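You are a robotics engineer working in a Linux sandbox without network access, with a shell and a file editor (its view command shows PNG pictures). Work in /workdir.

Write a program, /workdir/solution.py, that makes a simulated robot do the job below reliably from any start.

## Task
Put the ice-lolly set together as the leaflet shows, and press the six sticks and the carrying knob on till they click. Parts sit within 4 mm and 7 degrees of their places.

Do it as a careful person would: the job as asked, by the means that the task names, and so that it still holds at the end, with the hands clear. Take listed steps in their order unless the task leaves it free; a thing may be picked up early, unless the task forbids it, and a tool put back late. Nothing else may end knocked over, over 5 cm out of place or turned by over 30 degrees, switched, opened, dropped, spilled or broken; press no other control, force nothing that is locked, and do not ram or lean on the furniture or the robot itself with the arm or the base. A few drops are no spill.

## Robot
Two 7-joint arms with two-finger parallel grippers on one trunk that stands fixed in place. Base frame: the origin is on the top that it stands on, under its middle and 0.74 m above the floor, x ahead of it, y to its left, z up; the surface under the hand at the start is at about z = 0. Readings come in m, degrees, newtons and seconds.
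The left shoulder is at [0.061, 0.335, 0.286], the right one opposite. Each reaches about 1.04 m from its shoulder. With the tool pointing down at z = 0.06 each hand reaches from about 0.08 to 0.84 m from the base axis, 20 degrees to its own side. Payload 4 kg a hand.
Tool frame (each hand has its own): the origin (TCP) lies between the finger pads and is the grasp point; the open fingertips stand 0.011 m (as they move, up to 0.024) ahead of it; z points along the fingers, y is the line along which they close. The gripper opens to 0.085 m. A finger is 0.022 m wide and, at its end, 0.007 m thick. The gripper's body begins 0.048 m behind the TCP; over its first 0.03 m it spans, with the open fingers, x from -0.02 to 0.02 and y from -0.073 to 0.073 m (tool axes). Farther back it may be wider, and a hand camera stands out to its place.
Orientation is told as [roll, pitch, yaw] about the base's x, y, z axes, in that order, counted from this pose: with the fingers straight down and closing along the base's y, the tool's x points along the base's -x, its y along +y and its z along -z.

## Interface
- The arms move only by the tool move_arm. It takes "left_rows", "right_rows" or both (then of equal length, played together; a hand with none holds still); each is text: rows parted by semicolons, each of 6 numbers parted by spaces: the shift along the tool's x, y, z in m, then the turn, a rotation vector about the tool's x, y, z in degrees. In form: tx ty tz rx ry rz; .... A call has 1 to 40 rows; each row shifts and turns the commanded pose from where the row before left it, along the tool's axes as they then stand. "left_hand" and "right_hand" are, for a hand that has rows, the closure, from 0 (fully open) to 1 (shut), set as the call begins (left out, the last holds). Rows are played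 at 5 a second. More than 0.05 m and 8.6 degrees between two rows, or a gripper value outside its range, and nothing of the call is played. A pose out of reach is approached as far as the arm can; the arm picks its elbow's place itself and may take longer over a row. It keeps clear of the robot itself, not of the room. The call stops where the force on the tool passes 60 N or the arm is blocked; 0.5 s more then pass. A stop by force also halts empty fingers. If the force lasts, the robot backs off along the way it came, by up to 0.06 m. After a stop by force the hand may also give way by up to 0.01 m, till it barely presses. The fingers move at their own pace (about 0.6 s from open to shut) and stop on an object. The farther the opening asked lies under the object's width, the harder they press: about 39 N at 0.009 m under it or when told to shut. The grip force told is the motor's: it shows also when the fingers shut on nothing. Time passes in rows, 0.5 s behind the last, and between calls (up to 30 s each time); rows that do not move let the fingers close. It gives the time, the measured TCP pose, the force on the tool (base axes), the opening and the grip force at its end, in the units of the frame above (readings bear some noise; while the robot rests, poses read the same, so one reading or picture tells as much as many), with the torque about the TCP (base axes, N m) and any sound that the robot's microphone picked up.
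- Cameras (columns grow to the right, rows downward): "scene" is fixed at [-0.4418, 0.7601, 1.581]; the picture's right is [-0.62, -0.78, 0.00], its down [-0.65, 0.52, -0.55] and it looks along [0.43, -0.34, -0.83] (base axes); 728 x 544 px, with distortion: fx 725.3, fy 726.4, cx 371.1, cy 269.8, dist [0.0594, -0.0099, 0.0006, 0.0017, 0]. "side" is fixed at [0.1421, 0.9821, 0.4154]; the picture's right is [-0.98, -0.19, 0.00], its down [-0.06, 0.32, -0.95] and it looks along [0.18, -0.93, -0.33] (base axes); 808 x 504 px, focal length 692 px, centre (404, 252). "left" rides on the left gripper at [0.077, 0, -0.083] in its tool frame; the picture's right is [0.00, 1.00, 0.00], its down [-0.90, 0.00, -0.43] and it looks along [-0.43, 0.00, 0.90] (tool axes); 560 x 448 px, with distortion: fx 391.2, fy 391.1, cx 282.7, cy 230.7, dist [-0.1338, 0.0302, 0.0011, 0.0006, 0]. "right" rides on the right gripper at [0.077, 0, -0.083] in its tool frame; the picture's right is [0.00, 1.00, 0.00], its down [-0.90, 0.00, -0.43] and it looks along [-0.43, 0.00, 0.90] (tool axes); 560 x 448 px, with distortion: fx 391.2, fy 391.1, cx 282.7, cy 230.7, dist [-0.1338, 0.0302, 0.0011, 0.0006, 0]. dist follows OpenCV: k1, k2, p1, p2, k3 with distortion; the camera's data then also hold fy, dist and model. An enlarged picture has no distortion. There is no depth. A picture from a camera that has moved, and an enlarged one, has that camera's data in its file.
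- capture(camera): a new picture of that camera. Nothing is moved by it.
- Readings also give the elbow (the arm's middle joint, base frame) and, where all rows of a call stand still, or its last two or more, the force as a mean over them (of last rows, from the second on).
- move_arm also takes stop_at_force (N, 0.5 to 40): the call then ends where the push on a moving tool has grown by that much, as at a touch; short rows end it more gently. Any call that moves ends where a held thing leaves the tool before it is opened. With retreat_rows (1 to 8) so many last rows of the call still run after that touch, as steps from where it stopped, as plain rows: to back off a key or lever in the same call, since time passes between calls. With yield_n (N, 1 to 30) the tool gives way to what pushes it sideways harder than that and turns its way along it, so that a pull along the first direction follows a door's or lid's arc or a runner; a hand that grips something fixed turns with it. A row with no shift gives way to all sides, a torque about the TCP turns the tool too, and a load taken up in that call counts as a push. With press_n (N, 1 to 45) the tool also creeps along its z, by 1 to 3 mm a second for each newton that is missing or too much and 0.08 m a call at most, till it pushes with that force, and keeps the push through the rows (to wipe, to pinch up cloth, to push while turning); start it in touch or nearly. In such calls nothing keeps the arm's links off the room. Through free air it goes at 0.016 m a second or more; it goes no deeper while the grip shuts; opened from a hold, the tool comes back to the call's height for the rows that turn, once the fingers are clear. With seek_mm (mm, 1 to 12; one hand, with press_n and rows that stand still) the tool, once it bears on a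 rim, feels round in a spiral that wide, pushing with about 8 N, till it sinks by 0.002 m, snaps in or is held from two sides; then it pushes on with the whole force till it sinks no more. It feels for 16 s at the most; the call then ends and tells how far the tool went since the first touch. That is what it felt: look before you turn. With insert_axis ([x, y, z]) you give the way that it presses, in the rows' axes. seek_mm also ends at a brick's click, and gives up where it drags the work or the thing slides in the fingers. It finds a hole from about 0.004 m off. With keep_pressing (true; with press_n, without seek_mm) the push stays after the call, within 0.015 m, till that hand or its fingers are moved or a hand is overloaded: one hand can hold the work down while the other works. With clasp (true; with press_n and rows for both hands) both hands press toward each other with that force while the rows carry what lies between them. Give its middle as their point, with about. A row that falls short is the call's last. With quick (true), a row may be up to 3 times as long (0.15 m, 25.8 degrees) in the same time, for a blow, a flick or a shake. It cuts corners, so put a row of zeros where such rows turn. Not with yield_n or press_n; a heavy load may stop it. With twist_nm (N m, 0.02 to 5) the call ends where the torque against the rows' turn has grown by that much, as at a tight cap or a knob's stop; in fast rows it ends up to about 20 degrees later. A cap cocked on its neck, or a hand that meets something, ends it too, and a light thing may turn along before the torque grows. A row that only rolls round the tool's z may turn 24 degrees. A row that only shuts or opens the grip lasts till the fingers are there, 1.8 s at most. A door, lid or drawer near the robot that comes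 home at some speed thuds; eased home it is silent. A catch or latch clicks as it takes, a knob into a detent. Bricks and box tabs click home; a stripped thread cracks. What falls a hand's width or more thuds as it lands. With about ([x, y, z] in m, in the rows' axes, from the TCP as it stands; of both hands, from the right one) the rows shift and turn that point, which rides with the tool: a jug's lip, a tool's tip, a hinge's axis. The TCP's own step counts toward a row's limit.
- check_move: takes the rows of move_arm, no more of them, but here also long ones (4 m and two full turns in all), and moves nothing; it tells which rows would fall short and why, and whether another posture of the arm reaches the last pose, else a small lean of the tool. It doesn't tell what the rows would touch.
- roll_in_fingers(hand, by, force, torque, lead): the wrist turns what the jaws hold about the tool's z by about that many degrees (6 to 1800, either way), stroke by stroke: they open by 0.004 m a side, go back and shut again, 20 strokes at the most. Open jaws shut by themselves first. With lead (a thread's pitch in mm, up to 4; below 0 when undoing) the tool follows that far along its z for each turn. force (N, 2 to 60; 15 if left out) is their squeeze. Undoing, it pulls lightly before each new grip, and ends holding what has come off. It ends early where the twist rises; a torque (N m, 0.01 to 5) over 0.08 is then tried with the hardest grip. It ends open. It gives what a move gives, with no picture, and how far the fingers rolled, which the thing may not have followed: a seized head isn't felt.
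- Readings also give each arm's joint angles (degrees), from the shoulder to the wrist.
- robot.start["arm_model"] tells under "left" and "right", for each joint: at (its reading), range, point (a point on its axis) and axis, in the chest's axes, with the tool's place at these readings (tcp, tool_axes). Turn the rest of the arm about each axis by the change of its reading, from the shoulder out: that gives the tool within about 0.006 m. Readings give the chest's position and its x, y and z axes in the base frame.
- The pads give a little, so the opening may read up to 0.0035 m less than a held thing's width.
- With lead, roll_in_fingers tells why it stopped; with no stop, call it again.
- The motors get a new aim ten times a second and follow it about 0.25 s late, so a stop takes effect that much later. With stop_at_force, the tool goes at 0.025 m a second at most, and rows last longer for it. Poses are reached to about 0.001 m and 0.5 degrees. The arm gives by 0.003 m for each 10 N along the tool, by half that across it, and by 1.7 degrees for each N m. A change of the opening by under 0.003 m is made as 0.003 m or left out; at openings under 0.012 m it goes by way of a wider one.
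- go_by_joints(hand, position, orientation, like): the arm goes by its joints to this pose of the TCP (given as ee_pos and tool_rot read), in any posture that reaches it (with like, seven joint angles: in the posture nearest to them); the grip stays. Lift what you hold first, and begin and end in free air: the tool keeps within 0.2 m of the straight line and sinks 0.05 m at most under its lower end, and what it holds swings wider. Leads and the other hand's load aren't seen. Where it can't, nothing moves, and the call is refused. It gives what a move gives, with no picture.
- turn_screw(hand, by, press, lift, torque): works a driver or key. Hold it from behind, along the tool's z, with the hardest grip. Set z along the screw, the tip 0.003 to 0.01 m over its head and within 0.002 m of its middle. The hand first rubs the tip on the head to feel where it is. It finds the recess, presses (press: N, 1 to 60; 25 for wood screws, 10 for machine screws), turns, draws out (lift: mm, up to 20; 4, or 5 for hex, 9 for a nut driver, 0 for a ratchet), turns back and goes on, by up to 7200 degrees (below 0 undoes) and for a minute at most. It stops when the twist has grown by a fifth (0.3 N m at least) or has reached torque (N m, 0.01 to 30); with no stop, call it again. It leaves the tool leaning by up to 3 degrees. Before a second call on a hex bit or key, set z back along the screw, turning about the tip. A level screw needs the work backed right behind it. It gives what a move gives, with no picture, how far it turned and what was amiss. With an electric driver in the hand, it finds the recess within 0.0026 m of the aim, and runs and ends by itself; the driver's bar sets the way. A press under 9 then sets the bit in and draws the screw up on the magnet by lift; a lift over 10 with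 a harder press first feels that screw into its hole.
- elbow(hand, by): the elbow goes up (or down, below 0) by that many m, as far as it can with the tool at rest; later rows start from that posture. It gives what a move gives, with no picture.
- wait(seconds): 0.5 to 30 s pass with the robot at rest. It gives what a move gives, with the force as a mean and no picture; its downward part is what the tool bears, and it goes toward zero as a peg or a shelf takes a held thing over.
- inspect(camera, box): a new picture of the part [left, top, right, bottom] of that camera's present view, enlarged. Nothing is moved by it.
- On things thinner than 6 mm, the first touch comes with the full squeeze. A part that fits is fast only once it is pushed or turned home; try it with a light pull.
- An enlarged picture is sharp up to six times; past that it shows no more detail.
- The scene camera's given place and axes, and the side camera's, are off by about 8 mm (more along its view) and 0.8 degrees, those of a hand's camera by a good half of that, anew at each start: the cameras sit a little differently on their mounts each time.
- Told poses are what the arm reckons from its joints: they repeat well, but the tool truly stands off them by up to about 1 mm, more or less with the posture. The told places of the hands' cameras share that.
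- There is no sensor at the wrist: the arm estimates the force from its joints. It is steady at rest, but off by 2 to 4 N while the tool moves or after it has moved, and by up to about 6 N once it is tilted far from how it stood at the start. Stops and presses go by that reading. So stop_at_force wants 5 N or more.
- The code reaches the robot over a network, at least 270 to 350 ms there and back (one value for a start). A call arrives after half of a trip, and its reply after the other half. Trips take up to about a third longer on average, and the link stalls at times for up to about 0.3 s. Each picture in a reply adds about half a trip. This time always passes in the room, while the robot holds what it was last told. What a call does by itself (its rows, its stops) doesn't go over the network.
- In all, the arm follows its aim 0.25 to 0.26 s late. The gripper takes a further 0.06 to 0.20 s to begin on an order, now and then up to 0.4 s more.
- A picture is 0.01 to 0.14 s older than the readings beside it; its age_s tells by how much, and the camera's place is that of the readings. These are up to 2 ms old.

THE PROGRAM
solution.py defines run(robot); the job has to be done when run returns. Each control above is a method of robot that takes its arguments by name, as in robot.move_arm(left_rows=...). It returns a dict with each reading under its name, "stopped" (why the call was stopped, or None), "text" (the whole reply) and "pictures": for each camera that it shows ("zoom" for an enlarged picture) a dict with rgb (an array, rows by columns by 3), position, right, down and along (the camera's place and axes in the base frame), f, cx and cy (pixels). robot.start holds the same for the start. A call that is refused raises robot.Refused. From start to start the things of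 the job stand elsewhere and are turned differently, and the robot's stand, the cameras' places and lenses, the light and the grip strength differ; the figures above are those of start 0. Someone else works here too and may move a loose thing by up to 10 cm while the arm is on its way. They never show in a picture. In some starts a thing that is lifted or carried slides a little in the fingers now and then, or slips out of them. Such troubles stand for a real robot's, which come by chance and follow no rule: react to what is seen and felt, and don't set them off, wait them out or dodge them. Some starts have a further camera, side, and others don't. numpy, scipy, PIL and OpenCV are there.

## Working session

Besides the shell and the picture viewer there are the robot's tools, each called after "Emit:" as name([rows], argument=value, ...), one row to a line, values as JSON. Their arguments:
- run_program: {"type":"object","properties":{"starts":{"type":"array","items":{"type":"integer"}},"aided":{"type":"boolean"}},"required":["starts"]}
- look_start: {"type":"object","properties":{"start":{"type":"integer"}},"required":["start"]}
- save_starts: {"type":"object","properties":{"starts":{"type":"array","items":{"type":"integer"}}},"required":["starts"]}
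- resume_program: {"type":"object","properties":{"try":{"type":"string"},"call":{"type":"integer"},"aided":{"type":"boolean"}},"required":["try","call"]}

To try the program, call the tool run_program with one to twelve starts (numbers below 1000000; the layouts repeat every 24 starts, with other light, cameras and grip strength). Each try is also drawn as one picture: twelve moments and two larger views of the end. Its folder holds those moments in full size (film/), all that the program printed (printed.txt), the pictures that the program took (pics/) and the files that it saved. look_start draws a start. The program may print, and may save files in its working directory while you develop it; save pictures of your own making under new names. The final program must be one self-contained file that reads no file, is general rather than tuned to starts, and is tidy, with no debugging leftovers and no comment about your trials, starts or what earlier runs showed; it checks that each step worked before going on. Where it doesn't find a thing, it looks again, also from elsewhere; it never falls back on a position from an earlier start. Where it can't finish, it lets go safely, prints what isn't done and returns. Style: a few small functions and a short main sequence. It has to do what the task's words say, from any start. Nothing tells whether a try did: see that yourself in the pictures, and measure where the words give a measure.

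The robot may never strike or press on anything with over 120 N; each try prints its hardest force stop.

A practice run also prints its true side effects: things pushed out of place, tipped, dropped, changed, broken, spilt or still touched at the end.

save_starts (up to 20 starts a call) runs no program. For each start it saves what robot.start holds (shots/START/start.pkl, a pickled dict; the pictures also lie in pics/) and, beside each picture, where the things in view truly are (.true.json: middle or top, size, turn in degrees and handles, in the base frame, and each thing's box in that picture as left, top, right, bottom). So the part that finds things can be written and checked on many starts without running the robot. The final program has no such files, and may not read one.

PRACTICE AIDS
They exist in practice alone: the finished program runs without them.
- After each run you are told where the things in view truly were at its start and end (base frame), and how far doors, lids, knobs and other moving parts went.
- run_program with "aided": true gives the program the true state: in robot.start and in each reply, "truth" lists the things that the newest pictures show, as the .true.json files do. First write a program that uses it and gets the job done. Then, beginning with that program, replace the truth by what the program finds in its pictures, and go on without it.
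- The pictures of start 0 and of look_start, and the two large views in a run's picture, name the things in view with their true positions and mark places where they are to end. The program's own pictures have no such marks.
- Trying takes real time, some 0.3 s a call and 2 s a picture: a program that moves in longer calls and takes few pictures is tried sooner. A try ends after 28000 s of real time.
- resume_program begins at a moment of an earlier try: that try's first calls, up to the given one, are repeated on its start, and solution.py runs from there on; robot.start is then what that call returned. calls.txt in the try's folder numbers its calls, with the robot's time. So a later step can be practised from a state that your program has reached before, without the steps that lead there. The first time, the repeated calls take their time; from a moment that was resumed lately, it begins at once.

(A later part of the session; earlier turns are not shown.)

```bash
cd /workdir; cat src/b_vision.py
```

```text
# ---------------------------------------------------------------- seeing

# hue from, hue to, saturation from, saturation to, brightness from
COLOURS = {'blue': (175, 225, 0.25, 1, 0.1), 'green': (85, 165, 0.25, 1, 0.1), 'pink': (315, 368, 0.25, 1, 0.1),
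           'yellow': (35, 62, 0.5, 1, 0.1), 'wood': (20, 40, 0.25, 0.85, 0.1), 'white': (0, 360, 0, 0.2, 0.25)}
BEARINGS = 12
LIKELY = 0.25  # the least support for a thing to count as seen
TABLE = (40, 720), (-560, 680)
# How far a fit may stray from its guess: three shifts and three turns.
LEVEL = np.array([30, 30, 0.01, 0.01, 0.01, 10])
RESTING = np.array([10, 10, 3, 3, 3, 10])
ASSEMBLY_SLACK = np.array([3, 3, 0.3, 0.01, 0.01, 2])
IN_HAND = np.array([4, 1, 4, 1.5, 5, 2.5])
CLOSE_UP = np.array([4, 4, 1.5, 2, 2, 6])
OFFERED = np.array([3, 3, 3, 1.5, 1.5, 1.5])
IN_SLOT = np.array([0.7, 0.7, 0.2, 0.2, 0.2, 1.5])
CAMERA_SLACK = np.array([6, 6, 8, 1, 1, 1])


def grown(image, radius):
    return cv2.dilate(image, cv2.getStructuringElement(cv2.MORPH_ELLIPSE, (2 * radius + 1, 2 * radius + 1)))


def colour_bits(rgb):
    """For each pixel, one bit for each colour that is found close by."""
    greys = rgb[(rgb.min(2) > 0.7 * rgb.max(2)) & (abs(rgb.max(2) - 0.55) < 0.35)]
    cast = np.median(greys, 0) if len(greys) > 2000 else np.ones(3, np.float32)
    hue, saturation, value = cv2.split(cv2.cvtColor(rgb * (cast.mean() / cast), cv2.COLOR_RGB2HSV))
    masks = [((hue - low) % 360 <= high - low) & (saturation >= pale) & (saturation <= full) & (value > dark)
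             for low, high, pale, full, dark in COLOURS.values()]
    return sum(grown(mask.astype(np.uint8), 3) << bit for bit, mask in enumerate(masks))


def edge_field(image):
    """For each pixel, the strength of the edge there and the cosine and sine of twice its bearing, in hundredths."""
    right, down = (cv2.Sobel(image, cv2.CV_32F, *order, scale=1 / 8) for order in ((1, 0), (0, 1)))
    xx, xy, yy = (cv2.GaussianBlur((a * b).sum(2), (0, 0), 1) for a, b in ((right, right), (right, down), (down, down)))
    energy = xx + yy + 1e-9
    field = np.dstack([np.clip((np.sqrt(energy) - 0.003) / 0.008, 0, 1), (xx - yy) / energy, 2 * xy / energy])
    return np.round(100 * field).astype(np.int8)


def edge_trust(field, bearing):
    """How surely (0 to 1) there is an edge whose normal has that bearing, in radians."""
    strength, cos, sin = np.moveaxis(field, -1, 0) * np.float32(0.01)
    return strength * np.clip(cos * np.float32(np.cos(2 * bearing)) + sin * np.float32(np.sin(2 * bearing)), 0, 1) ** 2


class View:
    """A picture of a hand camera, with what is needed to lay shapes over it."""

    def __init__(self, picture, arm):
        self.arm, self.picture = arm, picture
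        self.told = frame(*np.array(picture['position']) * 1000)
        self.told[:3, :3] = Rotation.from_matrix(np.c_[picture['right'], picture['down'], picture['along']]).as_matrix()
        self.size = np.array(picture['rgb'].shape[1::-1])
        image = cv2.GaussianBlur(np.sqrt(picture['rgb'].astype(np.float32) / 255), (0, 0), 0.8)
        self.image, self.colours, self.edges = (image * 65000).astype(np.uint16), colour_bits(image ** 2), edge_field(image)
        self.blockers = arm.bodies()[:1] + arm.cell.partner(arm).bodies()

    @property
    def pose(self):
        return self.told @ self.arm.camera_error

    @property
    def eye(self):
        return self.pose[:3, 3]

    def project(self, points):
        seen, lens = apply(inv(self.pose), points), self.picture
        x, y = (seen[..., i] / np.maximum(seen[..., 2], 1) for i in (0, 1))
        k1, k2, p1, p2 = lens['dist'][:4]
        square = np.minimum(x * x + y * y, 1.5)
        scale = 1 + k1 * square + k2 * square ** 2
        column = lens['f'] * (x * scale + 2 * p1 * x * y + p2 * (square + 2 * x * x)) + lens['cx']
        row = lens['fy'] * (y * scale + 2 * p2 * x * y + p1 * (square + 2 * y * y)) + lens['cy']
        return np.stack([column, row], -1) - 0.5

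    def shows(self, points, others):
        """Which points lie in the picture with nothing in front of them."""
        pixels = self.project(points)
        shown = ((pixels > 4) & (pixels < self.size - 5)).all(1)
        sight = unit(points - self.eye)
        for body in self.blockers + others:
            towards = body.centre - self.eye
            near = np.flatnonzero(shown & (norm(np.cross(sight, towards), axis=1) < body.shape.radius + 2))
            if len(near):
                local = inv(body.pose)
                shown[near] = ~body.shape.hides(apply(local, points[near]), apply(local, self.eye), 1.2)
        return shown

    def covers(self, body):
        """Whether any of the body can be in the picture."""
        x, y, z = apply(inv(self.pose), body.centre)
        return max(abs(x) - 0.82 * z, abs(y) - 0.66 * z) < 1.3 * body.shape.radius

    def sample(self, image, pixels):
        whole = np.minimum(np.maximum((pixels + 0.5).astype(np.int32), 0), self.size - 1)
        return image[whole[..., 1], whole[..., 0]]

    def coloured(self, kind):
        return self.colours >> list(COLOURS).index(kind.colour) & 1

    def silhouette(self, body):
        mask = np.zeros(self.size[::-1], np.uint8)
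        for piece in body.shape.pieces:
            cv2.fillConvexPoly(mask, cv2.convexHull(self.project(apply(body.pose, piece)).astype(np.int32)), 1)
        return mask

    def unhidden(self):
        """The pixels that the fingers leave free, without the picture's border."""
        return cv2.erode(1 - self.silhouette(self.blockers[0]), np.ones((7, 7)), borderValue=0)

    def surround(self, body):
        """For the pixels of a band round the body, whether they have its colour."""
        mask = self.silhouette(body)
        return self.coloured(body.kind)[cv2.dilate(mask, np.ones((17, 17))) > cv2.dilate(mask, np.ones((11, 11)))]

    @lru_cache(8)
    def response(self, kind):
        """At half size and by bearing, the edges next to the kind's colour, spread so that a rough guess meets them
        (64 stands for none, 0 for out of sight); and at full size, where the kind might be at all."""
        free, radius = self.unhidden(), 4 if kind.large else 2
        edges = self.edges * (self.coloured(kind) & free).astype(np.int8)[..., None]
        layers = np.array([cv2.blur(grown(edge_trust(edges, bearing), radius), (2 * radius + 1,) * 2)[::2, ::2]
                           for bearing in np.arange(BEARINGS) * np.pi / BEARINGS])
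        layers -= 0.5 * layers.mean(0)
        busy = np.array([cv2.blur(layer, (21, 21)) for layer in layers.clip(0)])
        both_ways = np.minimum(busy, np.roll(busy, BEARINGS // 2, 0)).max(0) > 0.025
        likely = both_ways.repeat(2, 0).repeat(2, 1) if kind in (RACK, WHITE_STICK) else grown(self.coloured(kind), 4)
        return (64.5 + 100 * layers).astype(np.uint8) * free[::2, ::2], likely > 0

    def bearings(self, points, tangents):
        along = self.project(points + tangents) - self.project(points)
        return np.arctan2(along[..., 0], -along[..., 1])

    def votes(self, kind, poses, shifts):
        """For each level shift of each pose: the response summed along the outline, and the number of points."""
        sights = unit(apply_each(inv(poses), self.eye[None])[:, 0] - kind.shape.centre)
        index = np.array([kind.shape.sketch(*sight) for sight in np.round(7 * sights).tolist()])
        points = apply_each(poses, kind.shape.points[index])
        tangents = apply_each(poses, kind.shape.points[index] + kind.shape.tangents[index]) - points
        layer = np.round(self.bearings(points, tangents) * BEARINGS / np.pi).astype(np.int32) % BEARINGS
        base, *moved = (self.project(points + step) / 2 for step in np.eye(3, k=-1))
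        layers = self.response(kind)[0]
        column, row = (np.clip(np.c_[np.ones(len(shifts)), shifts].astype(np.float32) @ np.float32(
            [base[..., i] + 0.5, *((each - base)[..., i] for each in moved)]).reshape(3, -1), 0, layers.shape[2 - i] - 1)
            .astype(np.int32) for i in (0, 1))
        values = layers.take((layer.ravel() * layers.shape[1] + row) * layers.shape[2] + column).reshape(-1, *index.shape)
        count = np.count_nonzero(values, 2)
        return (values.sum(2, dtype=np.int32) - 64 * count) / 100, count

    def outline(self, body):
        index = body.shape.outline(apply(inv(body.pose), self.eye))
        return apply(body.pose, body.shape.points[index]), body.shape.tangents[index] @ body.pose[:3, :3].T

    def match(self, body, others, reach):
        """For each edge point that shows: the way across the edge, the distance to the picture's edge, a weight."""
        points, tangents = self.outline(body) if self.covers(body) else np.zeros((2, 0, 3))
        shown = self.shows(points, others) if len(points) else []
        if sum(shown) < 5:
            return np.zeros((0, 3)), np.zeros((0, 3)), *np.zeros((3, 0))
        points, across = points[shown], unit(np.cross(points - self.eye, tangents))[shown]
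        pixels = self.project(points)
        along = unit(self.project(points + tangents[shown]) - pixels)
        normal = along[:, ::-1] * [1, -1]
        scale = ((self.project(points + across) - pixels) * normal).sum(1)
        radius = max(2, round(reach * np.median(abs(scale))))
        offsets = np.arange(-radius - 1, radius + 1.1, 0.5)
        lines = (pixels[:, None] + offsets[:, None] * normal[:, None]).astype(np.float32)
        profile = sum(cv2.remap(self.image, lines + np.float32(shift * along[:, None]), None, cv2.INTER_LINEAR)
                      .astype(np.float32) for shift in (-1.5, 0, 1.5))
        slope = norm(profile[:, 2:] - profile[:, :-2], axis=2)
        before, here, after = slope[:, :-2], slope[:, 1:-1], slope[:, 2:]
        appeal = np.sqrt(here) * ((here > before) & (here >= after)) * np.exp(-(offsets[2:-2] / radius) ** 2)
        trust = edge_trust(self.sample(self.edges, lines[:, 2:-2]), np.arctan2(normal[:, 1:], normal[:, :1]))
        trust *= self.sample(self.coloured(body.kind), lines[:, 2:-2])
        appeal *= trust
        best = np.arange(len(points)), appeal.argmax(1)
        shift = 0.25 * (before - after)[best] / np.minimum((before - 2 * here + after)[best], -1e-9)
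        weight = trust[best] * (appeal[best] > 0)
        return points, across, (offsets[2:-2][best[1]] + np.clip(shift, -0.5, 0.5)) / scale, abs(scale), weight


def fit(body, views, others, slack, reaches, pivot=None, calibrate=False):
    """The body moved so that its edges lie on those of the pictures; may also mend the camera's place."""
    pivot = frame(*body.centre) if pivot is None else pivot
    guess, state = inv(pivot) @ body.pose, np.zeros(12)
    stiffness = np.r_[slack, CAMERA_SLACK if calibrate else np.full(6, 1e-6)] ** -2.0
    for reach in reaches:
        equations = []
        for view in views:
            points, across, misfit, scale, weight = view.match(body, others, reach)
            rows = [np.c_[across @ at[:3, :3], np.radians(np.cross(points - at[:3, 3], across) @ at[:3, :3])]
                    for at in (pivot @ frame(*state[:3]), view.pose)]
            equations.append(np.c_[np.c_[rows[0], -rows[1], misfit] * scale[:, None], weight,
                                   np.maximum(0.5, reach * scale / 4)])
        equations = np.concatenate(equations)
        rows, (misfit, weight, spread) = equations[:, :12], equations[:, 12:].T
        step = np.zeros(12)
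        for _ in range(4):
            trusted = rows.T * weight / (1 + ((misfit - rows @ step) / spread) ** 2) / (4 * spread) ** 2
            step = np.linalg.solve(trusted @ rows + np.diag(stiffness), trusted @ misfit - stiffness * state)
        state += step
        body = body.at(pivot @ motion(state[:6]) @ guess)
        if calibrate:
            views[0].arm.camera_error = views[0].arm.camera_error @ motion(step[6:])
    return body


def support(body, views, others):
    """The share of the body's edges that the pictures bear out, for the direction that fares worst."""
    found, shown = np.zeros(3), np.zeros(3)
    for view in views:
        points, across, misfit, scale, weight = view.match(body, others, 2.5)
        shares = (across @ body.pose[:3, :3]) ** 2
        found += np.sqrt(weight) / (1 + (misfit / np.maximum(0.7, 1.1 / scale)) ** 4) @ shares
        shown += shares.sum(0)
    return (found / (shown + 15))[np.argsort(shown)[1:]].min()


def merit(body, views, others):
    """The support, less some where the body's colour goes on beyond its outline."""
    bands = [view.surround(body) for view in views if body.kind.colour != 'white' and view.covers(body)]
    return support(body, views, others) - 0.6 * sum(map(np.sum, bands)) / (1 + sum(map(len, bands)))


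def plausible(body, others):
    """Whether the body could be there: not inside another thing, and not afloat."""
    upright = body.pose[2, 2] > 0.9
    rivals = [other for other in others if other.kind and not (upright and other.kind in (MOULD_BLOCK, STICK_BLOCK))]
    if any(other.distance(body.centre[None])[0] < 0 for other in rivals) or clearance([body], rivals, 0) < -4:
        return False
    return body.kind.large or lowest([body]) < 6 or clearance([body], others, 5) < 5


def guesses(kind, rest, views, others, region, most):
    """Rough poses at which the kind, resting like that, has its outline on edges of its colour."""
    stride = 8 if kind.large else 4
    spots = np.stack(np.meshgrid(*(np.arange(*limits, stride) for limits in region), [0.0]), -1).reshape(-1, 3)
    marks = spots + apply(rest, kind.mark)
    shown = np.array([view.shows(marks, others) for view in views])
    likely = shown & [view.sample(view.response(kind)[1], view.project(marks)) for view in views]
    keep = likely.any(0) & (2 * likely.sum(0) >= shown.sum(0))
    spots, shown = spots[keep], shown[:, keep]
    tiles = np.unique(spots[:, :2] // (12 * stride), axis=0, return_inverse=True)[1].ravel()
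    turns = kind.turns if rest[2, 2] > 0.99 else (0, 360)
    width = norm(apply(rest, kind.shape.points)[:, :2], axis=1).max()
    poses = np.array([frame(yaw=yaw) @ rest for yaw in np.arange(*turns, 100 * stride / width)])
    results = []
    for tile in np.unique(tiles):
        group = spots[tiles == tile]
        middle, tally = group.mean(0), np.zeros((2, len(group), len(poses)))
        for view, sees in zip(views, shown[:, tiles == tile]):
            if sees.any():
                tally[:, sees] += view.votes(kind, frame(*middle) @ poses, (group - middle)[sees, :2])
        scores = tally[0] / (tally[1] + 30)
        results += [(scores[:, i].max(), frame(*group[scores[:, i].argmax()]) @ poses[i]) for i in np.argsort(-scores.max(0))[:8]]
    chosen = []
    for _, pose in sorted(results, key=lambda result: -result[0]):
        if len(chosen) < most and not any(alike(pose, other.pose, 3 * stride, 12) for other in chosen):
            chosen.append(Body(kind.shape, pose, kind))
    return chosen


def alike(pose, other, shift, turn):
    step = step_between(pose, other)
    return norm(step[:3]) < shift and norm(step[3:]) < turn


def find(kind, views, others, most, rests, region=TABLE):
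    """Up to so many things of the kind, among other things that are known."""
    slack, reaches = (LEVEL, (10, 7, 4, 2, 1.5)) if kind.large else (RESTING, (5, 4, 3, 2, 1.5))
    fitted = [fit(guess, views, others, slack, reaches)
              for rest in rests for guess in guesses(kind, rest, views, others, region, 4 + 4 * most)]
    found = []
    for body in sorted(fitted, key=lambda body: -merit(body, views, others)):
        if len(found) < most and plausible(body, others + found) and support(body, views, others + found) > LIKELY:
            found.append(body)
    return found


def refit(body, views, others, slack, pivot=None):
    """The best of several fits from around the body's last known pose, or None if it is not seen there."""
    pivot = frame(*body.centre) if pivot is None else pivot
    nudges = [np.zeros(6)] + [sign * np.eye(6)[i] * min(1.5 * slack[i], 5 if i < 3 else 9)
                              for i in np.flatnonzero(slack >= 3) for sign in (1, -1)]
    fits = [fit(body.at(pivot @ motion(nudge) @ inv(pivot) @ body.pose), views, others, slack,
                (4, 3, 2, 1.2, 0.8), pivot) for nudge in nudges]
    scores = [support(each, views, others) - 0.02 * nudge.any() for each, nudge in zip(fits, nudges)]
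    best = fits[np.argmax(scores)]
    if body.kind is KNOB:  # it is round, so a turn about its axis means nothing
        best = best.at(best.pose @ frame(yaw=-step_between(body.pose, best.pose)[5]))
    return best if max(scores) > LIKELY else None


def table_edge(views, others, axis, places, span):
    """Where along the axis the table ends: at the longest straight edge across it."""
    scores = np.zeros(len(places))
    for (i, place), view in product(enumerate(places), views):
        points = np.zeros((60, 3))
        points[:, axis], points[:, 1 - axis] = place, np.linspace(*span, 60)
        strength = edge_trust(view.sample(view.edges, view.project(points)), view.bearings(points, np.eye(3)[1 - axis]))
        scores[i] += strength[view.shows(points, others)].sum()
    return places[np.argmax(scores)]
```

```bash
cd /workdir; cat src/c_arm.py
```

```text
# ---------------------------------------------------------------- arms

UPPER_ARM, FOREARM, WRIST = 420.8, 314.4, 309.5
FULL_OPENING = 85.3
TOOL_DOWN = np.diag([-1.0, 1, -1, 1])
CAMERA_IN_TOOL = frame(77, 0, -83, pitch=-25.5) @ frame(yaw=90)
JOINT_SIGNS = {'left': [-1, 1, 1, 1, 1, 1, 1], 'right': [1, 1, -1, 1, -1, 1, -1]}
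JOINT_LOW, JOINT_HIGH = [-100, -60, -1, 15, -95, 18, -160], [100, 110, 1, 141, 95, 112, 160]
LIMBS = [Shape([loft([circle(50, z, count=8) for z in (-45, length + 45)])], 25) for length in (UPPER_ARM, FOREARM)]
WRIST_SHAPE = Shape([loft([circle(r, z, count=8) for r, z in ((49, -355), (49, -200), (40, -140), (40, -95))]),
                     box((30, 84), (-42, 42), (-170, -140)), box((-56, -30), (-24, 24), (-119, -80)),
                     prism([(38, -126), (74, -115), (100, -102), (90, -80), (62, -94), (38, -114)], 14)], 8)


def fingertip(opening):
    """How far the fingertips stand ahead of the TCP."""
    return np.sqrt(57.5 ** 2 - (opening / 2 - 5.5) ** 2) - 33


@lru_cache(None)
def finger_shape(opening):
    tip, half = fingertip(opening), opening / 2
    link = [(8, -92), (62 + half / 4, -92), (66 + half / 4, -75), (half + 33, tip - 42), (half + 15, tip - 34),
            (half, tip - 37), (8, -48)]
    parts = [box((-15, 15), (-9, 9), (-92, -48))]
    for side in (1, -1):
        parts += [box((-11, 11), (side * half, side * (half + 7)), (tip - 38, tip)),
                  box((-9, 9), (side * (half + 7), side * (half + 14)), (tip - 37, tip - 6)),
                  prism(link, 19, frame(yaw=90 * side))]
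    return Shape(parts, 4)


def pointing(start, end):
    """A pose at start whose z axis runs to end."""
    x, y, z = end - start
    return frame(*start, pitch=np.degrees(np.arctan2(np.hypot(x, y), z)), yaw=np.degrees(np.arctan2(y, x)))


def straight(start, end, stride=48, turn=8.3):
    """Poses along a straight line, near enough to each other to be rows."""
    step = step_between(start, end)
    count = int(max(norm(step[:3]) / stride, norm(step[3:]) / turn)) + 1
    return [start @ motion(step * (i + 1) / count) for i in range(count)]


class Arm:
    """One arm with its gripper and camera. All its moves keep the elbow up and the wrist bent."""

    def __init__(self, cell, side):
        self.cell, self.side = cell, side
        self.outward = 1 if side == 'left' else -1
        self.shoulder = np.array([60, 330 * self.outward, 285.7])
        self.home = frame(330, 50 + 460 * self.outward, 270, yaw=180) @ TOOL_DOWN
        self.camera_error = np.eye(4)
        self.held = None  # the part in the fingers, with its pose in the tool's frame

    def read(self, name):
        return np.array(self.cell.reply[f'{self.side}_{name}'], float)

    @property
    def pose(self):
        return frame(*self.read('ee_pos') * 1000, *self.read('tool_rot')) @ TOOL_DOWN

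    @property
    def opening(self):
        return float(self.read('width')) * 1000

    def joints_for(self, pose):
        """The joint angles that put the tool there, whether or not they are in range."""
        x, y, z = apply(pose, (0, 0, -WRIST)) - self.shoulder
        span = np.clip(norm([x, y, z]), UPPER_ARM - FOREARM + 1, UPPER_ARM + FOREARM - 1)
        bend = np.arccos((span ** 2 - UPPER_ARM ** 2 - FOREARM ** 2) / (2 * UPPER_ARM * FOREARM))
        lean = np.arctan2(np.hypot(x, y), z) - np.arcsin(FOREARM * np.sin(bend) / span)
        swing, lean, bend = np.degrees([np.arctan2(y, x), lean, bend])
        wrist = inv(frame(pitch=lean + bend, yaw=swing)) @ pose @ frame(yaw=180)
        return np.r_[swing, lean, 0, bend, Rotation.from_matrix(wrist[:3, :3]).as_euler('ZYZ', degrees=True)]

    def links_at(self, joints):
        """The poses of the upper arm, the forearm and the tool."""
        upper = frame(*self.shoulder, pitch=joints[1], yaw=joints[0])
        fore = upper @ frame(z=UPPER_ARM, pitch=joints[3])
        hand = fore @ frame(z=FOREARM, pitch=joints[5], yaw=joints[4])
        return upper, fore, hand @ frame(z=WRIST, yaw=joints[6] + 180)

    def reaches(self, *poses):
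        return all(np.all((JOINT_LOW < joints) & (joints < JOINT_HIGH)) for joints in map(self.joints_for, poses))

    def bodies(self, pose=None, opening=None):
        """The arm's bodies as they stand, or as they would with the tool at that pose."""
        if pose is None:
            pose, elbow = self.pose, self.read('elbow') * 1000
        else:
            elbow = self.links_at(self.joints_for(pose))[1][:3, 3]
        return [Body(finger_shape(round(min(FULL_OPENING, opening or self.opening))), pose),
                Body(WRIST_SHAPE, pose), Body(LIMBS[0], pointing(self.shoulder, elbow)),
                Body(LIMBS[1], pointing(elbow, apply(pose, (0, 0, -WRIST))))]

    def load(self, pose=None):
        """The held part, if any, where it is with the tool at that pose."""
        return [self.held.at((self.pose if pose is None else pose) @ self.held.pose)] if self.held else []

    def play(self, poses, opening=None, **options):
        """Take the tool through these poses; gives the reason if it was stopped."""
        rows = [step_between(a, b) / [1000, 1000, 1000, 1, 1, 1] for a, b in zip([self.pose] + poses, poses)]
        if opening is not None:
            options[f'{self.side}_hand'] = float(np.clip((FULL_OPENING - opening) / 86, 0, 1))
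        for first in range(0, len(rows), 40):
            options[f'{self.side}_rows'] = ';'.join(' '.join(f'{value:.5f}' for value in row)
                                                    for row in rows[first:first + 40])
            if stopped := self.cell.call('move_arm', **options)['stopped']:
                return stopped

    def follow(self, poses, opening=None):
        """A move through free air."""
        if stopped := self.play(poses, opening):
            raise Setback(f'the {self.side} arm was stopped: {stopped}')

    def slide(self, goal, opening=None, stride=30):
        self.follow(straight(self.pose, goal, stride), opening)

    def feel(self, goal):
        """Go slowly towards the pose; tells whether a touch ended the move."""
        return self.play(straight(self.pose, goal), stop_at_force=9)

    def press(self, force):
        """Push straight down with that force."""
        self.play([self.pose] * 12, press_n=force, insert_axis=(-self.pose[2, :3]).tolist())

    def sweep(self, stops):
        """Poses through the stops, with the joints turning evenly between them."""
        path = []
        for start, end in zip(stops, stops[1:]):
            first, last = self.joints_for(start), self.joints_for(end)
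            for count in range(len(straight(start, end)), 200):
                leg = [self.links_at(joints)[2] for joints in np.linspace(first, last, count + 1)]
                if all(len(straight(a, b)) == 1 for a, b in zip(leg, leg[1:])):
                    break
            path += leg[1:] if norm(last - first) > 0.01 else []
        return path

    def travel(self, goal, opening=None):
        """Go to a pose by the lowest way that keeps clear of everything."""
        start, obstacles = self.pose, self.cell.obstacles(self)
        wide = max(self.opening, opening or 0)

        def room(pose):
            return clearance(self.bodies(pose, wide) + self.load(pose), obstacles, 25)

        def raised(pose, floor):
            return frame(z=max(0, floor - lowest(self.bodies(pose, wide)[:2] + self.load(pose)))) @ pose

        ends, best = (room(start), room(goal)), (-np.inf, None)
        floors = [0] * int(norm(step_between(start, goal)) < 50) + [115, 150, 185, 220]
        for via, floor in product(([], [self.home]), floors):
            stops = [start, raised(start, floor), *via, raised(goal, floor), goal]
            if not self.reaches(*(stop for stop in stops[1:-1] if not np.allclose(stop, start))):
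                continue
            path = self.sweep(stops)
            spare = min([room(pose) - min(22, *(end - 2 + norm(pose[:3, 3] - at[:3, 3]) / 8
                                                for end, at in zip(ends, (start, goal))))
                         for pose in path] + [0])
            best = max(best, (spare, path), key=lambda option: option[0])
            if spare == 0:
                break
        if best[0] < -15:
            raise Setback(f'the {self.side} arm has no clear way')
        self.follow(best[1] + [goal], opening)
        if self.bodies(self.pose)[3].pose[2, 3] - self.read('elbow')[2] * 1000 > 12:
            self.cell.call('elbow', hand=self.side, by=0.1)

    def open_to(self, opening):
        self.play([self.pose], opening)

    def let_go(self, gap):
        self.held = None
        self.open_to(self.opening + gap)

    def grip(self, body, width):
        """Shut the fingers on a part of that width."""
        self.open_to(0)
        if not -5 < self.opening - width < 3:
            self.open_to(width + 8)
            raise Setback(f'the {self.side} hand missed the {body.kind.name}')
        self.held = body.at(inv(self.pose) @ body.pose)

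    def go_home(self):
        if not alike(self.pose, self.home, 5, 5):
            self.travel(self.home)

    def reset_posture(self):
        """Go home by the joints, which undoes any twist that the arm has taken on."""
        rotation = Rotation.from_matrix((self.home @ TOOL_DOWN)[:3, :3])
        self.cell.call('go_by_joints', hand=self.side, position=(self.home[:3, 3] / 1000).tolist(),
                       orientation=rotation.as_euler('xyz', degrees=True).tolist(),
                       like=(self.joints_for(self.home) * JOINT_SIGNS[self.side]).tolist())

    def capture(self):
        return View(self.cell.robot.capture(camera=self.side)['pictures'][self.side], self)
```

```bash
cd /workdir; cat src/d_cell.py
```

```text
# ---------------------------------------------------------------- the table and what is on it

PART_COUNTS = {RACK: 1, YELLOW_MOULD: 3, PINK_MOULD: 3, KNOB: 1, GREEN_STICK: 3, WHITE_STICK: 3}
# Places on the table to look at, with the hand's yaw and outward tilt.
SURVEY = {'left': [((480, 420), 180, 20), ((240, 450), 190, 0), ((200, 190), 150, 0), ((480, 170), 170, 20)],
          'right': [((480, -330), 180, 20), ((230, -350), 180, 0), ((200, -90), 210, 0), ((480, -80), 190, 20)]}


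def viewpoint(point, distance, yaw, tilt):
    """The tool pose from which the camera has the point in the middle of its picture."""
    pose = frame(yaw=yaw) @ TOOL_DOWN @ frame(pitch=tilt)
    return frame(*(point - apply(pose @ CAMERA_IN_TOOL, (0, 0, distance)))) @ pose


def room(front, right):
    """The walls, the cabinet on the front wall and the robot's mast."""
    return [Body(Shape([box(*limits)], 60)) for limits in (
        ((front, front + 99), (-700, 800), (0, 999)), ((-200, 800), (right - 99, right), (0, 999)),
        ((front - 230, front), (-700, 800), (680, 999)), ((-150, 75), (-60, 60), (0, 300)),
        ((-200, 40), (-60, 60), (300, 999)), ((15, 105), (285, 375), (0, 180)), ((15, 105), (-375, -285), (0, 180)))]


class Cell:
    """The robot and what it knows of its table."""

    def __init__(self, robot):
        self.robot, self.reply = robot, robot.start
        self.arms = [Arm(self, 'right'), Arm(self, 'left')]
        self.room = room(640, -500)
        self.stand = None
        self.fixtures = []  # the leaflet, the blocks, the board under the rack
        self.loose = []     # parts that wait on the table
        self.built = []     # parts in their places, with their poses in the stand's frame
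        self.tried = []     # poses of the tool at which taking the present part was tried
        self.source = None  # the pose from which the present part was taken
        self.surveys = self.clicks = 0

    def call(self, name, **arguments):
        try:
            self.reply = getattr(self.robot, name)(**arguments)
        except self.robot.Refused as refusal:
            raise Setback(f'{name} was refused: {refusal}') from refusal
        self.clicks += any(sound in self.reply['text'] for sound in ('snap', 'click'))
        return self.reply

    def partner(self, arm):
        return self.arms[arm is self.arms[0]]

    def assembly(self):
        return [self.stand] + [part.at(self.stand.pose @ part.pose) for part in self.built] if self.stand else []

    def things(self, without=None):
        return [body for body in self.assembly() + self.fixtures + self.loose if body is not without]

    def obstacles(self, arm):
        other = self.partner(arm)
        return self.room + self.things() + other.bodies() + ([] if arm.held else other.load())

    def look(self, arm, point, distance, yaw, tilt):
        arm.travel(viewpoint(np.array(point), distance, yaw, tilt), None if arm.held else FULL_OPENING)
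        return arm.capture()

    def survey_with(self, arm):
        """Pictures of the arm's half of the table, each time from somewhat other places."""
        shift, turn, steeper = [((0, 0), 0, 0), ((-20, 45), 20, 8), ((10, -45), -20, 4)][self.surveys % 3]
        return [self.look(arm, (*np.add(point, shift), 0), 385, yaw + turn, min(22, tilt + steeper))
                for point, yaw, tilt in SURVEY[arm.side]]

    def calibrate(self, arm, views):
        """Find the stand, and from pictures all round it the true place of the arm's camera."""
        rough = [fit(guess, [view], [], LEVEL, (10, 6, 4)) for view in views[2:]
                 for guess in guesses(STAND, np.eye(4), [view], [], TABLE, 1)]
        if not rough:
            raise Setback('the stand is not in sight')
        centre = max(rough, key=lambda body: max(support(body, [view], []) for view in views)).pose[:3, 3]
        close = [self.look(arm, centre + (0, 0, 40), 310, 180 + turn * arm.outward, tilt)
                 for turn, tilt in ((0, 18), (55, 5), (-45, -5), (-100, 10))]
        starts = guesses(STAND, np.eye(4), close[:1], [], TABLE, 1)
        for guess in starts:
            self.stand = fit(guess, views + close, [], LEVEL, (14, 14, 10, 10, 7, 5, 3, 2, 1.5, 1.5, 1), calibrate=True)
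        if not starts or min(support(self.stand, [view], []) for view in close) < LIKELY:
            arm.camera_error = np.eye(4)
            raise Setback(f'the {arm.side} camera could not be calibrated')
        if self.stand.pose[0, 1] < 0:
            self.stand = self.stand.at(self.stand.pose @ frame(yaw=180))

    def explore(self):
        """Calibrate both cameras, then find the room, the fixtures and the parts."""
        views = []
        for arm in self.arms:
            views += self.survey_with(arm)
            self.calibrate(arm, views[-4:])
            arm.go_home()
        x, y = self.stand.pose[:2, 3]
        self.fixtures = []
        for kind, region in ((LEAFLET, ((x + 90, x + 240), (y - 120, y + 120))), (STICK_BLOCK, TABLE), (MOULD_BLOCK, TABLE)):
            found = find(kind, views, self.things(), 1, kind.rests, region)
            if not found:
                raise Setback(f'the {kind.name} was not found')
            self.fixtures += found
        self.room = room(table_edge(views, self.things(), 0, np.arange(600, 780), (-450, 600)) + 2,
                         table_edge(views, self.things(), 1, np.arange(-660, -480), (100, 620)) - 5)
        self.take_stock(views)
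        self.fixtures += [Body(Shape([box((-120, 120), (-62, 62), (-rack.pose[2, 3], -2))], 4), rack.pose)
                          for rack in self.loose if rack.kind is RACK and rack.pose[2, 3] > 5]

    def survey(self):
        """Look over the whole table again."""
        self.surveys += 1
        views = []
        for arm in self.arms:
            self.partner(arm).go_home()
            views += self.survey_with(arm)
        self.locate_assembly(views, search=True)
        self.take_stock(views)

    def search_assembly(self):
        """Look for the stand with a free hand."""
        arm = min(self.arms, key=lambda arm: arm.held is not None)
        self.surveys += 1
        self.partner(arm).go_home()
        self.locate_assembly(self.survey_with(arm), search=True)

    def take_stock(self, views):
        """Keep the loose parts that are still there, and search for the others."""
        self.loose = [found for part in self.loose if (found := refit(part, views, self.things(part), RESTING))]
        for kind in filter(self.missing, PART_COUNTS):
            self.loose += find(kind, views, self.things(), self.missing(kind), kind.rests)

    def missing(self, kind):
        known = self.loose + self.built + [arm.held for arm in self.arms if arm.held]
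        return PART_COUNTS[kind] - sum(part.kind is kind for part in known)

    def locate_assembly(self, views, search=False):
        """Bring the assembly's pose up to date, by the rack once that is on; tells whether it was seen."""
        bodies = self.assembly()
        anchor = bodies[min(1, len(self.built))]
        others = [body for body in bodies if body is not anchor] + self.fixtures + self.loose
        others += [body for arm in self.arms for body in arm.load()]
        found = refit(anchor, views, others, ASSEMBLY_SLACK)
        if not found and search:
            found = next(iter(find(anchor.kind, views, self.fixtures, 1, [frame(z=anchor.pose[2, 3])])), None)
        if found:
            turn = 180 if found.pose[:3, 0] @ anchor.pose[:3, 0] < 0 else 0
            self.stand = self.stand.at(found.pose @ frame(yaw=turn) @ inv(anchor.pose) @ self.stand.pose)
        return found is not None
```

```bash
cd /workdir; cat src/e_job.py
```

```text
# ---------------------------------------------------------------- choosing how to hold a part

# Height on the part's axis, how far the fingertips pass it, width, yaws of the closing line, pitches from the axis.
END_ON, SIDE_ON = (0, 10, -10, 20, -20, 30, -30), [s * p for p in (76, 89, 102, 115, 128) for s in (1, -1)]
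THIN_WAY, WIDE_WAY, ALL_ROUND = (0, 180), (90, 270), range(0, 360, 30)
MOULD_GRIPS = [(81, 5, 26.9, THIN_WAY, END_ON), (81, 5, 49, WIDE_WAY, END_ON)] + [
    (height, 9, width + height * taper, yaws, SIDE_ON)
    for height in (36, 50, 20) for width, taper, yaws in ((33.8, 0.13, WIDE_WAY), (17.8, 0.1, THIN_WAY))]
STICK_GRIPS = [(20, 12, 9.4, THIN_WAY, END_ON), (2, 9, 48.5, WIDE_WAY, SIDE_ON)] + [
    (height, 7, 9, WIDE_WAY, SIDE_ON) for height in (-22, -33, -44)]
GRIPS = {RACK: [(16, 7.5, 20, [s + t for s in WIDE_WAY for t in (0, 15, -15, 30, -30)], END_ON)],
         YELLOW_MOULD: MOULD_GRIPS, PINK_MOULD: MOULD_GRIPS, GREEN_STICK: STICK_GRIPS, WHITE_STICK: STICK_GRIPS,
         KNOB: [(52, 8, 28, ALL_ROUND, END_ON), (8, 7, 17.8, ALL_ROUND, SIDE_ON)]}
STANDOFF = 85
DETOUR = 40  # the cost of having to put a part down in the open and take it anew


class Grasp:
    """A pose of the tool in a part's frame; some grasps are good only for moving the part."""

    def __init__(self, pose, width, depth, cost, moving_only=False):
        self.pose, self.width, self.depth, self.cost, self.moving_only = pose, width, depth, cost, moving_only


def grasps(kind, end_on):
    for rank, (height, depth, width, yaws, pitches) in enumerate(GRIPS[kind]):
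        for yaw, pitch in product(yaws, pitches) if (pitches is END_ON) == end_on else ():
            reach = depth - (11 * abs(np.sin(np.radians(pitch))) if end_on else 0) - fingertip(width)
            pose = frame(z=height, yaw=yaw) @ TOOL_DOWN @ frame(pitch=pitch) @ frame(z=reach)
            yield Grasp(pose, width, depth, 3 * rank + (12 if height < 0 else 0))
    if kind in STICKS and not end_on:  # by one end of the lid, which gets a stick out from beside a wall
        for face, end, lean, turn in product(THIN_WAY, (1, -1), (0, 15, 30), THIN_WAY):
            pose = frame(yaw=face) @ frame(24 * end, 0, -0.6, roll=90, yaw=-lean * end)
            yield Grasp(pose @ frame(z=-fingertip(8.8), yaw=turn), 8.8, 6, 5, moving_only=True)


def backed(pose, distance):
    return pose @ frame(z=-distance)


def upright(part):
    return part.pose[2, 2] > 0.75


def strain(arm, *poses):
    """How awkward the poses are for the arm; infinite if it cannot take them."""
    if not arm.reaches(*poses):
        return np.inf
    joints = np.array([arm.joints_for(pose) for pose in poses])
    near_limit = np.clip(15 - np.minimum(joints - JOINT_LOW, JOINT_HIGH - joints)[:, 3:], 0, None)
    return near_limit.max() / 3 + (abs(joints[:, [0, 1, 4, 6]]).max(0) / [25, 35, 45, 60]) ** 2 @ np.ones(4)


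def crowding(arm, poses, opening, obstacles, least):
    """How tight it is for the arm at those poses; infinite if it has less than the least room."""
    space = 14
    for pose in poses:
        space = clearance(arm.bodies(pose, opening), obstacles, space)
        if space < least:
            return np.inf
    return (14 - space) ** 2 / 5 + 8 * max(0, 4 - space)


def cheapest(options, extra):
    """The option of least cost, where each comes with a cost so far and the rest is dear to work out."""
    best = np.inf, None
    for cost, *option in sorted(options, key=lambda each: each[0]):
        if cost >= best[0]:
            break
        best = min(best, (cost + extra(*option), option), key=lambda each: each[0])
    return best


def surroundings(cell, arm, without=None):
    """What the arm has to keep clear of while the other one is at home."""
    other = cell.partner(arm)
    return cell.room + cell.things(without) + other.bodies(other.home)


def plan_setting(cell, arm, seat, tool, width):
    """The cost and the pose for setting a part in its seat, given the tool's pose in the part's frame."""
    goals = [cell.stand.pose @ seat.pose @ frame(yaw=yaw) for yaw in (ALL_ROUND if seat.kind is KNOB else THIN_WAY)]
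    options = [(strain(arm, goal @ tool, goal @ frame(z=HOVER[seat.kind]) @ tool), goal) for goal in goals]
    obstacles = surroundings(cell, arm)
    cost, goal = cheapest(options, lambda goal: crowding(arm, [goal @ tool], width + 4, obstacles, 0) / 3)
    return cost, goal and goal[0]


def gripping_pose(part, grasp):
    """The tool's pose for the grasp, drawn back so that the fingers stay off whatever the part lies on."""
    pose = part.pose @ grasp.pose
    short = lowest([part]).clip(0) + 2 - lowest([Body(finger_shape(round(grasp.width)), pose)])
    return backed(pose, max(0, short) / max(0.1, -pose[2, 2]))


def plan_picking(cell, parts, seat=None):
    """The cost of the best way to take one of the parts, for a seat or just to move it, and that way."""
    options = []
    for part, arm in product(parts, cell.arms):
        for grasp in grasps(part.kind, upright(part)):
            if (part.pose @ grasp.pose)[2, 2] < -0.7:
                pose = gripping_pose(part, grasp)
                drawn = norm(step_between(part.pose @ grasp.pose, pose)[:3])
                cost = grasp.cost + 120 * (1 + pose[2, 2]) + (2 * drawn if drawn < grasp.depth - 2 else np.inf)
                cost += strain(arm, pose, backed(pose, STANDOFF)) + 40 * sum(alike(pose, bad, 15, 10) for bad in cell.tried)
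                cost += DETOUR if seat and grasp.moving_only else 0
                options += [(cost + tight, part, arm, grasp, grasp.width + gap, pose) for gap, tight in ((14, 0), (8, 10))]

    def extra(part, arm, grasp, opening, pose):
        cost = crowding(arm, [backed(pose, way) for way in (0, 30, STANDOFF)], opening, surroundings(cell, arm, part), 1)
        if cost < np.inf and seat and upright(part):
            cost += min(DETOUR, plan_setting(cell, arm, seat, grasp.pose, grasp.width)[0])
        return cost

    return cheapest(options, extra)


def plan_lifting(cell, arm):
    """Poses that lift the held part, with a step aside first where it lies under something."""
    def way(aside):
        return [frame(*aside * min(1, height / 12), height) @ arm.pose for height in (6, 12, 30, 50, 75)]

    def space(aside):
        return min(clearance(arm.bodies(pose)[:2] + arm.load(pose), cell.things(), 4) for pose in way(aside)[1:])

    steps = [] if upright(arm.load()[0]) else [frame(yaw=yaw)[:2, 0] * far for far in (10, 25) for yaw in ALL_ROUND]
    return way(max([np.zeros(2)] + steps, key=lambda aside: space(aside) - norm(aside) / 10))


def plan_handover(cell, giver, seat):
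    """The giver's pose and the taker's grasp for passing a part from hand to hand."""
    taker, options = cell.partner(giver), []
    takes = [grasp for grasp in grasps(seat.kind, True) if grasp.pose[2, 2] < -0.99
             and clearance(giver.bodies()[:2], taker.bodies(giver.load()[0].pose @ grasp.pose, grasp.width + 14)[:2], 3) == 3]
    takes = [(grasp, plan_setting(cell, taker, seat, grasp.pose, grasp.width)[0]) for grasp in takes]
    for x, inward, lean, yaw in product((250, 320), (0, 20), (40, 55), ALL_ROUND):
        part = frame(x, -10, 225) @ frame(pitch=inward) @ frame(roll=lean * giver.outward) @ frame(yaw=yaw)
        offer = part @ inv(giver.held.pose)
        cost = (x - 250) / 20 + strain(giver, offer, backed(offer, 60))
        options += [(cost + later + grasp.cost + strain(taker, part @ grasp.pose, backed(part @ grasp.pose, STANDOFF)),
                     offer, part @ grasp.pose, grasp) for grasp, later in takes if cost < np.inf]

    def extra(offer, take, grasp):
        around = cell.room + cell.things()
        return (crowding(giver, [offer], giver.opening + 14, around, 10)
                + crowding(taker, [take, backed(take, STANDOFF)], grasp.width + 14, around + giver.bodies(offer), 3))

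    cost, choice = cheapest(options, extra)
    if cost == np.inf:
        raise BadHold(f'the {seat.kind.name} cannot be passed to the other hand as it is held')
    return choice[0], choice[2]


def plan_putting_down(cell, arm):
    """The tool's pose for laying the held part on an open piece of the table, or else where it came from."""
    rests = [rest @ frame(yaw=yaw) @ inv(arm.held.pose) for rest in arm.held.kind.rests for yaw in range(0, 360, 15)
             if yaw % 180 == 0 or arm.held.kind is KNOB]
    tool = min(rests, key=lambda pose: pose[2, 2])
    tool = frame(*-arm.load(tool)[0].centre[:2], -lowest(arm.load(tool) + arm.bodies(tool)[:1])) @ tool
    obstacles = surroundings(cell, arm)
    spots = np.array(list(product(range(170, 580, 40), range(-430, 580, 40), [15])))
    space = np.min([body.distance(spots) for body in obstacles], 0) - arm.held.shape.radius
    poses = [(frame(*spot[:2], yaw=yaw) @ tool, max(0, 70 - free)) for spot, free in zip(spots, space)
             for yaw in range(0, 360, 45) if free > -arm.held.shape.radius / 3]
    options = [(cramped + strain(arm, pose, frame(z=60) @ pose) + norm(pose[:3, 3] - arm.pose[:3, 3]) / 40, pose)
               for pose, cramped in poses]
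    cost, choice = cheapest(options, lambda pose: crowding(arm, [pose], arm.opening + 14, obstacles, 3)
                            if clearance(arm.load(pose), obstacles, 5) == 5 else np.inf)
    pose = choice[0] if choice else cell.source @ inv(arm.held.pose)
    if not arm.reaches(pose):
        raise Setback(f'there is no room to put the {arm.held.kind.name} down')
    return pose


# ---------------------------------------------------------------- the steps of the job

HOVER = {RACK: 30, YELLOW_MOULD: 85, PINK_MOULD: 85, GREEN_STICK: 66, WHITE_STICK: 66, KNOB: 28}
CLICKING = STICKS + (KNOB,)


def seats():
    """The parts in the leaflet's order, with their poses on the stand, whose y points away from the robot."""
    rows = (YELLOW_MOULD, 40, 20), (PINK_MOULD, -40, 20), (GREEN_STICK, 40, 106), (WHITE_STICK, -40, 106)
    places = [(kind, frame(x, y, z)) for kind, y, z in rows for x in (0, -66, 66)]
    return [Body(kind.shape, pose, kind) for kind, pose in [(RACK, frame(z=84))] + places + [(KNOB, frame(z=110))]]


def close_in(arm, part, pose, width, opening):
    """Bring the open fingers round the part and shut them."""
    arm.slide(backed(pose, 35), opening)
    if arm.feel(pose):
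        raise Setback(f'the fingers met something on their way to the {part.kind.name}')
    arm.grip(part, width)


def candidates(cell, kind):
    """The loose parts of the kind, or only those that are in the way on the rack."""
    if cell.missing(kind):
        cell.survey()
    parts = [part for part in cell.loose if part.kind is kind]
    if not parts:
        raise Setback(f'no {kind.name} was found')
    return [part for part in parts if cell.built and clearance([part], cell.assembly()[1:], 3) < 3] or parts


def pick_up(cell, parts, seat=None):
    """Take one of the parts; gives the arm that holds it."""
    for arm in cell.arms:
        if arm.held:
            put_down(cell, arm)
    cost, choice = plan_picking(cell, parts, seat)
    if cost == np.inf:
        raise Setback(f'no {parts[0].kind.name} can be taken hold of')
    part, arm, grasp, opening, pose = choice
    cell.partner(arm).go_home()
    cell.tried.append(pose)
    arm.travel(backed(pose, STANDOFF), opening + 25)
    seen = refit(part, [arm.capture()], cell.things(part), CLOSE_UP)
    cell.loose.remove(part)
    if not seen:
        raise Setback(f'the {part.kind.name} is not where it was')
    cell.loose.append(seen)
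    close_in(arm, seen, gripping_pose(seen, grasp), grasp.width, opening)
    cell.loose.remove(seen)
    cell.source = seen.pose
    arm.follow(plan_lifting(cell, arm))
    return arm


def put_down(cell, arm):
    """Lay the held part on an open piece of the table."""
    pose = plan_putting_down(cell, arm)
    cell.partner(arm).go_home()
    arm.travel(frame(z=35) @ pose)
    arm.feel(frame(z=-1) @ pose)
    cell.loose += arm.load(pose)
    arm.let_go(14)
    arm.slide(backed(arm.pose, STANDOFF))


def make_room(cell):
    """Move lying parts into the open that would be hard to get at once the set stands."""
    later = copy(cell)
    later.loose = []
    for part in [part for part in cell.loose if not upright(part)]:
        later.built = [seat for seat in seats() if part.kind in STICKS or seat.kind not in CLICKING]
        if plan_picking(later, [part], seats()[0])[0] > plan_picking(cell, [part])[0] + DETOUR:
            put_down(cell, pick_up(cell, [part]))


def check_hold(cell, arm, views):
    """Measure how the part sits in the fingers."""
    seen = refit(arm.load()[0], views, cell.things(), IN_HAND, arm.pose @ frame(z=12))
    if not seen:
        raise Setback(f'the {arm.held.kind.name} cannot be made out in the {arm.side} hand')
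    arm.held = seen.at(inv(arm.pose) @ seen.pose)


def hand_over(cell, giver, seat):
    """Pass a part that is held from the side to the other hand, which takes it by its top; gives that arm."""
    taker = cell.partner(giver)
    offer, grasp = plan_handover(cell, giver, seat)
    giver.travel(offer)
    taker.travel(backed(giver.load()[0].pose @ grasp.pose, STANDOFF), grasp.width + 40)
    views = [taker.capture(), giver.capture()]
    check_hold(cell, giver, views)
    part = fit(giver.load()[0], views[:1], [], OFFERED, (2, 1.2, 0.8))
    close_in(taker, part, part.pose @ grasp.pose, grasp.width, grasp.width + 14)
    giver.let_go(18)
    giver.slide(backed(giver.pose, 70))
    giver.go_home()
    return taker


def check_stand(cell, arm):
    """Look with the free hand whether the stand is still in its place, since the rack hides it from the other."""
    view = cell.look(arm, cell.stand.pose[:3, 3] + (0, 70 * arm.outward, 20), 340, 180 + 70 * arm.outward, 5)
    seen = refit(cell.stand, [view], cell.things(cell.stand) + cell.partner(arm).load(), ASSEMBLY_SLACK)
    arm.go_home()
    if not seen or not alike(seen.pose, cell.stand.pose, 4, 2):
        raise Moved('the stand is not where it was')


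def target(cell, seat, view):
    """Where the part has to go; a stick goes by its own mould, which has some play in the rack."""
    if cell.built and not cell.locate_assembly([view]):
        raise Moved('the rack is not where it was')
    goal = cell.stand.pose @ seat.pose
    for mould in cell.assembly() if seat.kind in STICKS else ():
        if norm(apply(mould.pose, (0, 0, 86)) - goal[:3, 3]) < 5:
            others = [body for body in cell.things() if not np.allclose(body.pose, mould.pose)] + view.arm.load()
            goal = fit(mould, [view], others, IN_SLOT, (2, 1.5, 1, 0.8)).pose @ frame(z=86)
    return goal


def line_up(cell, arm, seat):
    """Bring the held part right over its seat; gives the pose that it has to go down to."""
    cost, goal = plan_setting(cell, arm, seat, inv(arm.held.pose), arm.opening)
    if cost == np.inf:
        raise BadHold(f'the {seat.kind.name} cannot be set in as it is held')
    turn, hover = inv(cell.stand.pose @ seat.pose) @ goal, frame(z=HOVER[seat.kind])
    cell.partner(arm).go_home()
    arm.travel(goal @ hover @ inv(arm.held.pose))
    if seat.kind is RACK:
        check_stand(cell, cell.partner(arm))
    for _ in range(3):
        view = arm.capture()
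        check_hold(cell, arm, [view])
        goal = target(cell, seat, view) @ turn
        settled = alike(goal @ hover, arm.load()[0].pose, 2.5, 2.5)
        arm.slide(goal @ hover @ inv(arm.held.pose), stride=10)
        if settled:
            break
    return goal


def lower(arm, goal, short):
    """Lower the held part to the goal, nudging it where it catches; tells whether it got near enough."""
    for tries, nudge in enumerate(((0, 0), (0, 0), (0, 1.8), (0, -1.8), (1.8, 0), (-1.8, 0))):
        if tries > 1:
            arm.slide(goal @ frame(*nudge, height + 3) @ inv(arm.held.pose))
        arm.feel(goal @ frame(*nudge, 0.5) @ inv(arm.held.pose))
        height = step_between(goal, arm.load()[0].pose)[2]
        if height < short:
            return True
    return False


def click_home(cell, arm, clicks):
    """Press the held part down till it has clicked since that count; tells whether it did."""
    for force in 32, 44:
        if cell.clicks == clicks:
            arm.press(force)
    return cell.clicks > clicks


def set_in(cell, arm, seat):
    """Lower the held part into its seat, press it till it clicks if it has to, and let go."""
    goal = line_up(cell, arm, seat)
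    above, clicks, clicking = arm.pose, cell.clicks, seat.kind in CLICKING
    if not lower(arm, goal, 8 if clicking else 3) or clicking and not click_home(cell, arm, clicks):
        arm.slide(above)
        raise Setback(f'the {seat.kind.name} did not go home in its seat')
    arm.let_go(7)
    cell.built.append(seat)
    arm.slide(frame(z=35) @ arm.pose)
    arm.slide(backed(frame(z=20) @ arm.pose, 30), arm.opening + 35)


def confirm(cell, seat):
    """Make sure that the part last set in is seen in its seat; if it is not, it counts as loose again."""
    arm, views = min(cell.arms, key=lambda arm: norm(arm.pose[:3, 3] - cell.stand.centre)), []
    for yaw in None, 150, 210:
        views.append(cell.look(arm, cell.assembly()[-1].centre, 260, yaw, 15) if yaw else arm.capture())
        located = seat.kind is RACK or cell.locate_assembly(views)
        *others, expected = cell.fixtures + cell.loose + cell.assembly()
        seen = refit(expected, views, others, CLOSE_UP)
        if located and seen and alike(seen.pose, expected.pose, 3.5, 5):
            return
    if not located:
        raise Moved('the rack is not where it was')
    cell.built.remove(seat)
    cell.loose += [seen] if seen else []
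    raise Setback(f'the {seat.kind.name} does not sit in its place')


def fill(cell, seat):
    """Bring one part into its seat."""
    if seat not in cell.built:
        holders = [arm for arm in cell.arms if arm.held and arm.held.kind is seat.kind]
        arm = holders[0] if holders else pick_up(cell, candidates(cell, seat.kind), seat)
        set_in(cell, arm if arm.held.pose[2, 2] < -0.7 else hand_over(cell, arm, seat), seat)
    confirm(cell, seat)
    cell.tried.clear()


def recover(cell, keep):
    """After a setback: note what the hands still hold and draw them back; put the part down unless it is to be kept."""
    cell.call('wait', seconds=0.5)
    for arm in cell.arms:
        if arm.held and (arm.opening < 4 or cell.partner(arm).held and arm.held.pose[2, 2] > -0.7):
            arm.let_go(18)
    for arm in sorted(cell.arms, key=lambda arm: arm.held is not None):
        if not alike(arm.pose, arm.home, 5, 5):
            arm.play(straight(arm.pose, backed(arm.pose, 40)))
        if not arm.held:
            arm.go_home()
        elif not keep:
            put_down(cell, arm)


def persist(cell, step, *arguments, tries=10):
    """Do a step, trying again after setbacks; tells whether it was done."""
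    setback = None
    for attempt in range(tries):
        try:
            if setback:
                recover(cell, keep=attempt % 3 and not isinstance(setback, BadHold))
            if isinstance(setback, Moved):
                cell.search_assembly()
            step(cell, *arguments)
            return True
        except Setback as latest:
            print(setback := latest)
    return False


def get_ready(cell):
    for arm in cell.arms[::-1]:
        arm.reset_posture()
    cell.explore()


def run(robot):
    cell, todo = Cell(robot), seats()
    if persist(cell, get_ready, tries=3):
        persist(cell, make_room, tries=3)
        while todo and persist(cell, fill, todo[0]):
            todo.pop(0)
    persist(cell, recover, False, tries=3)
    print('Not done: ' + ', '.join(seat.kind.name for seat in todo) if todo else 'The set is put together.')
```

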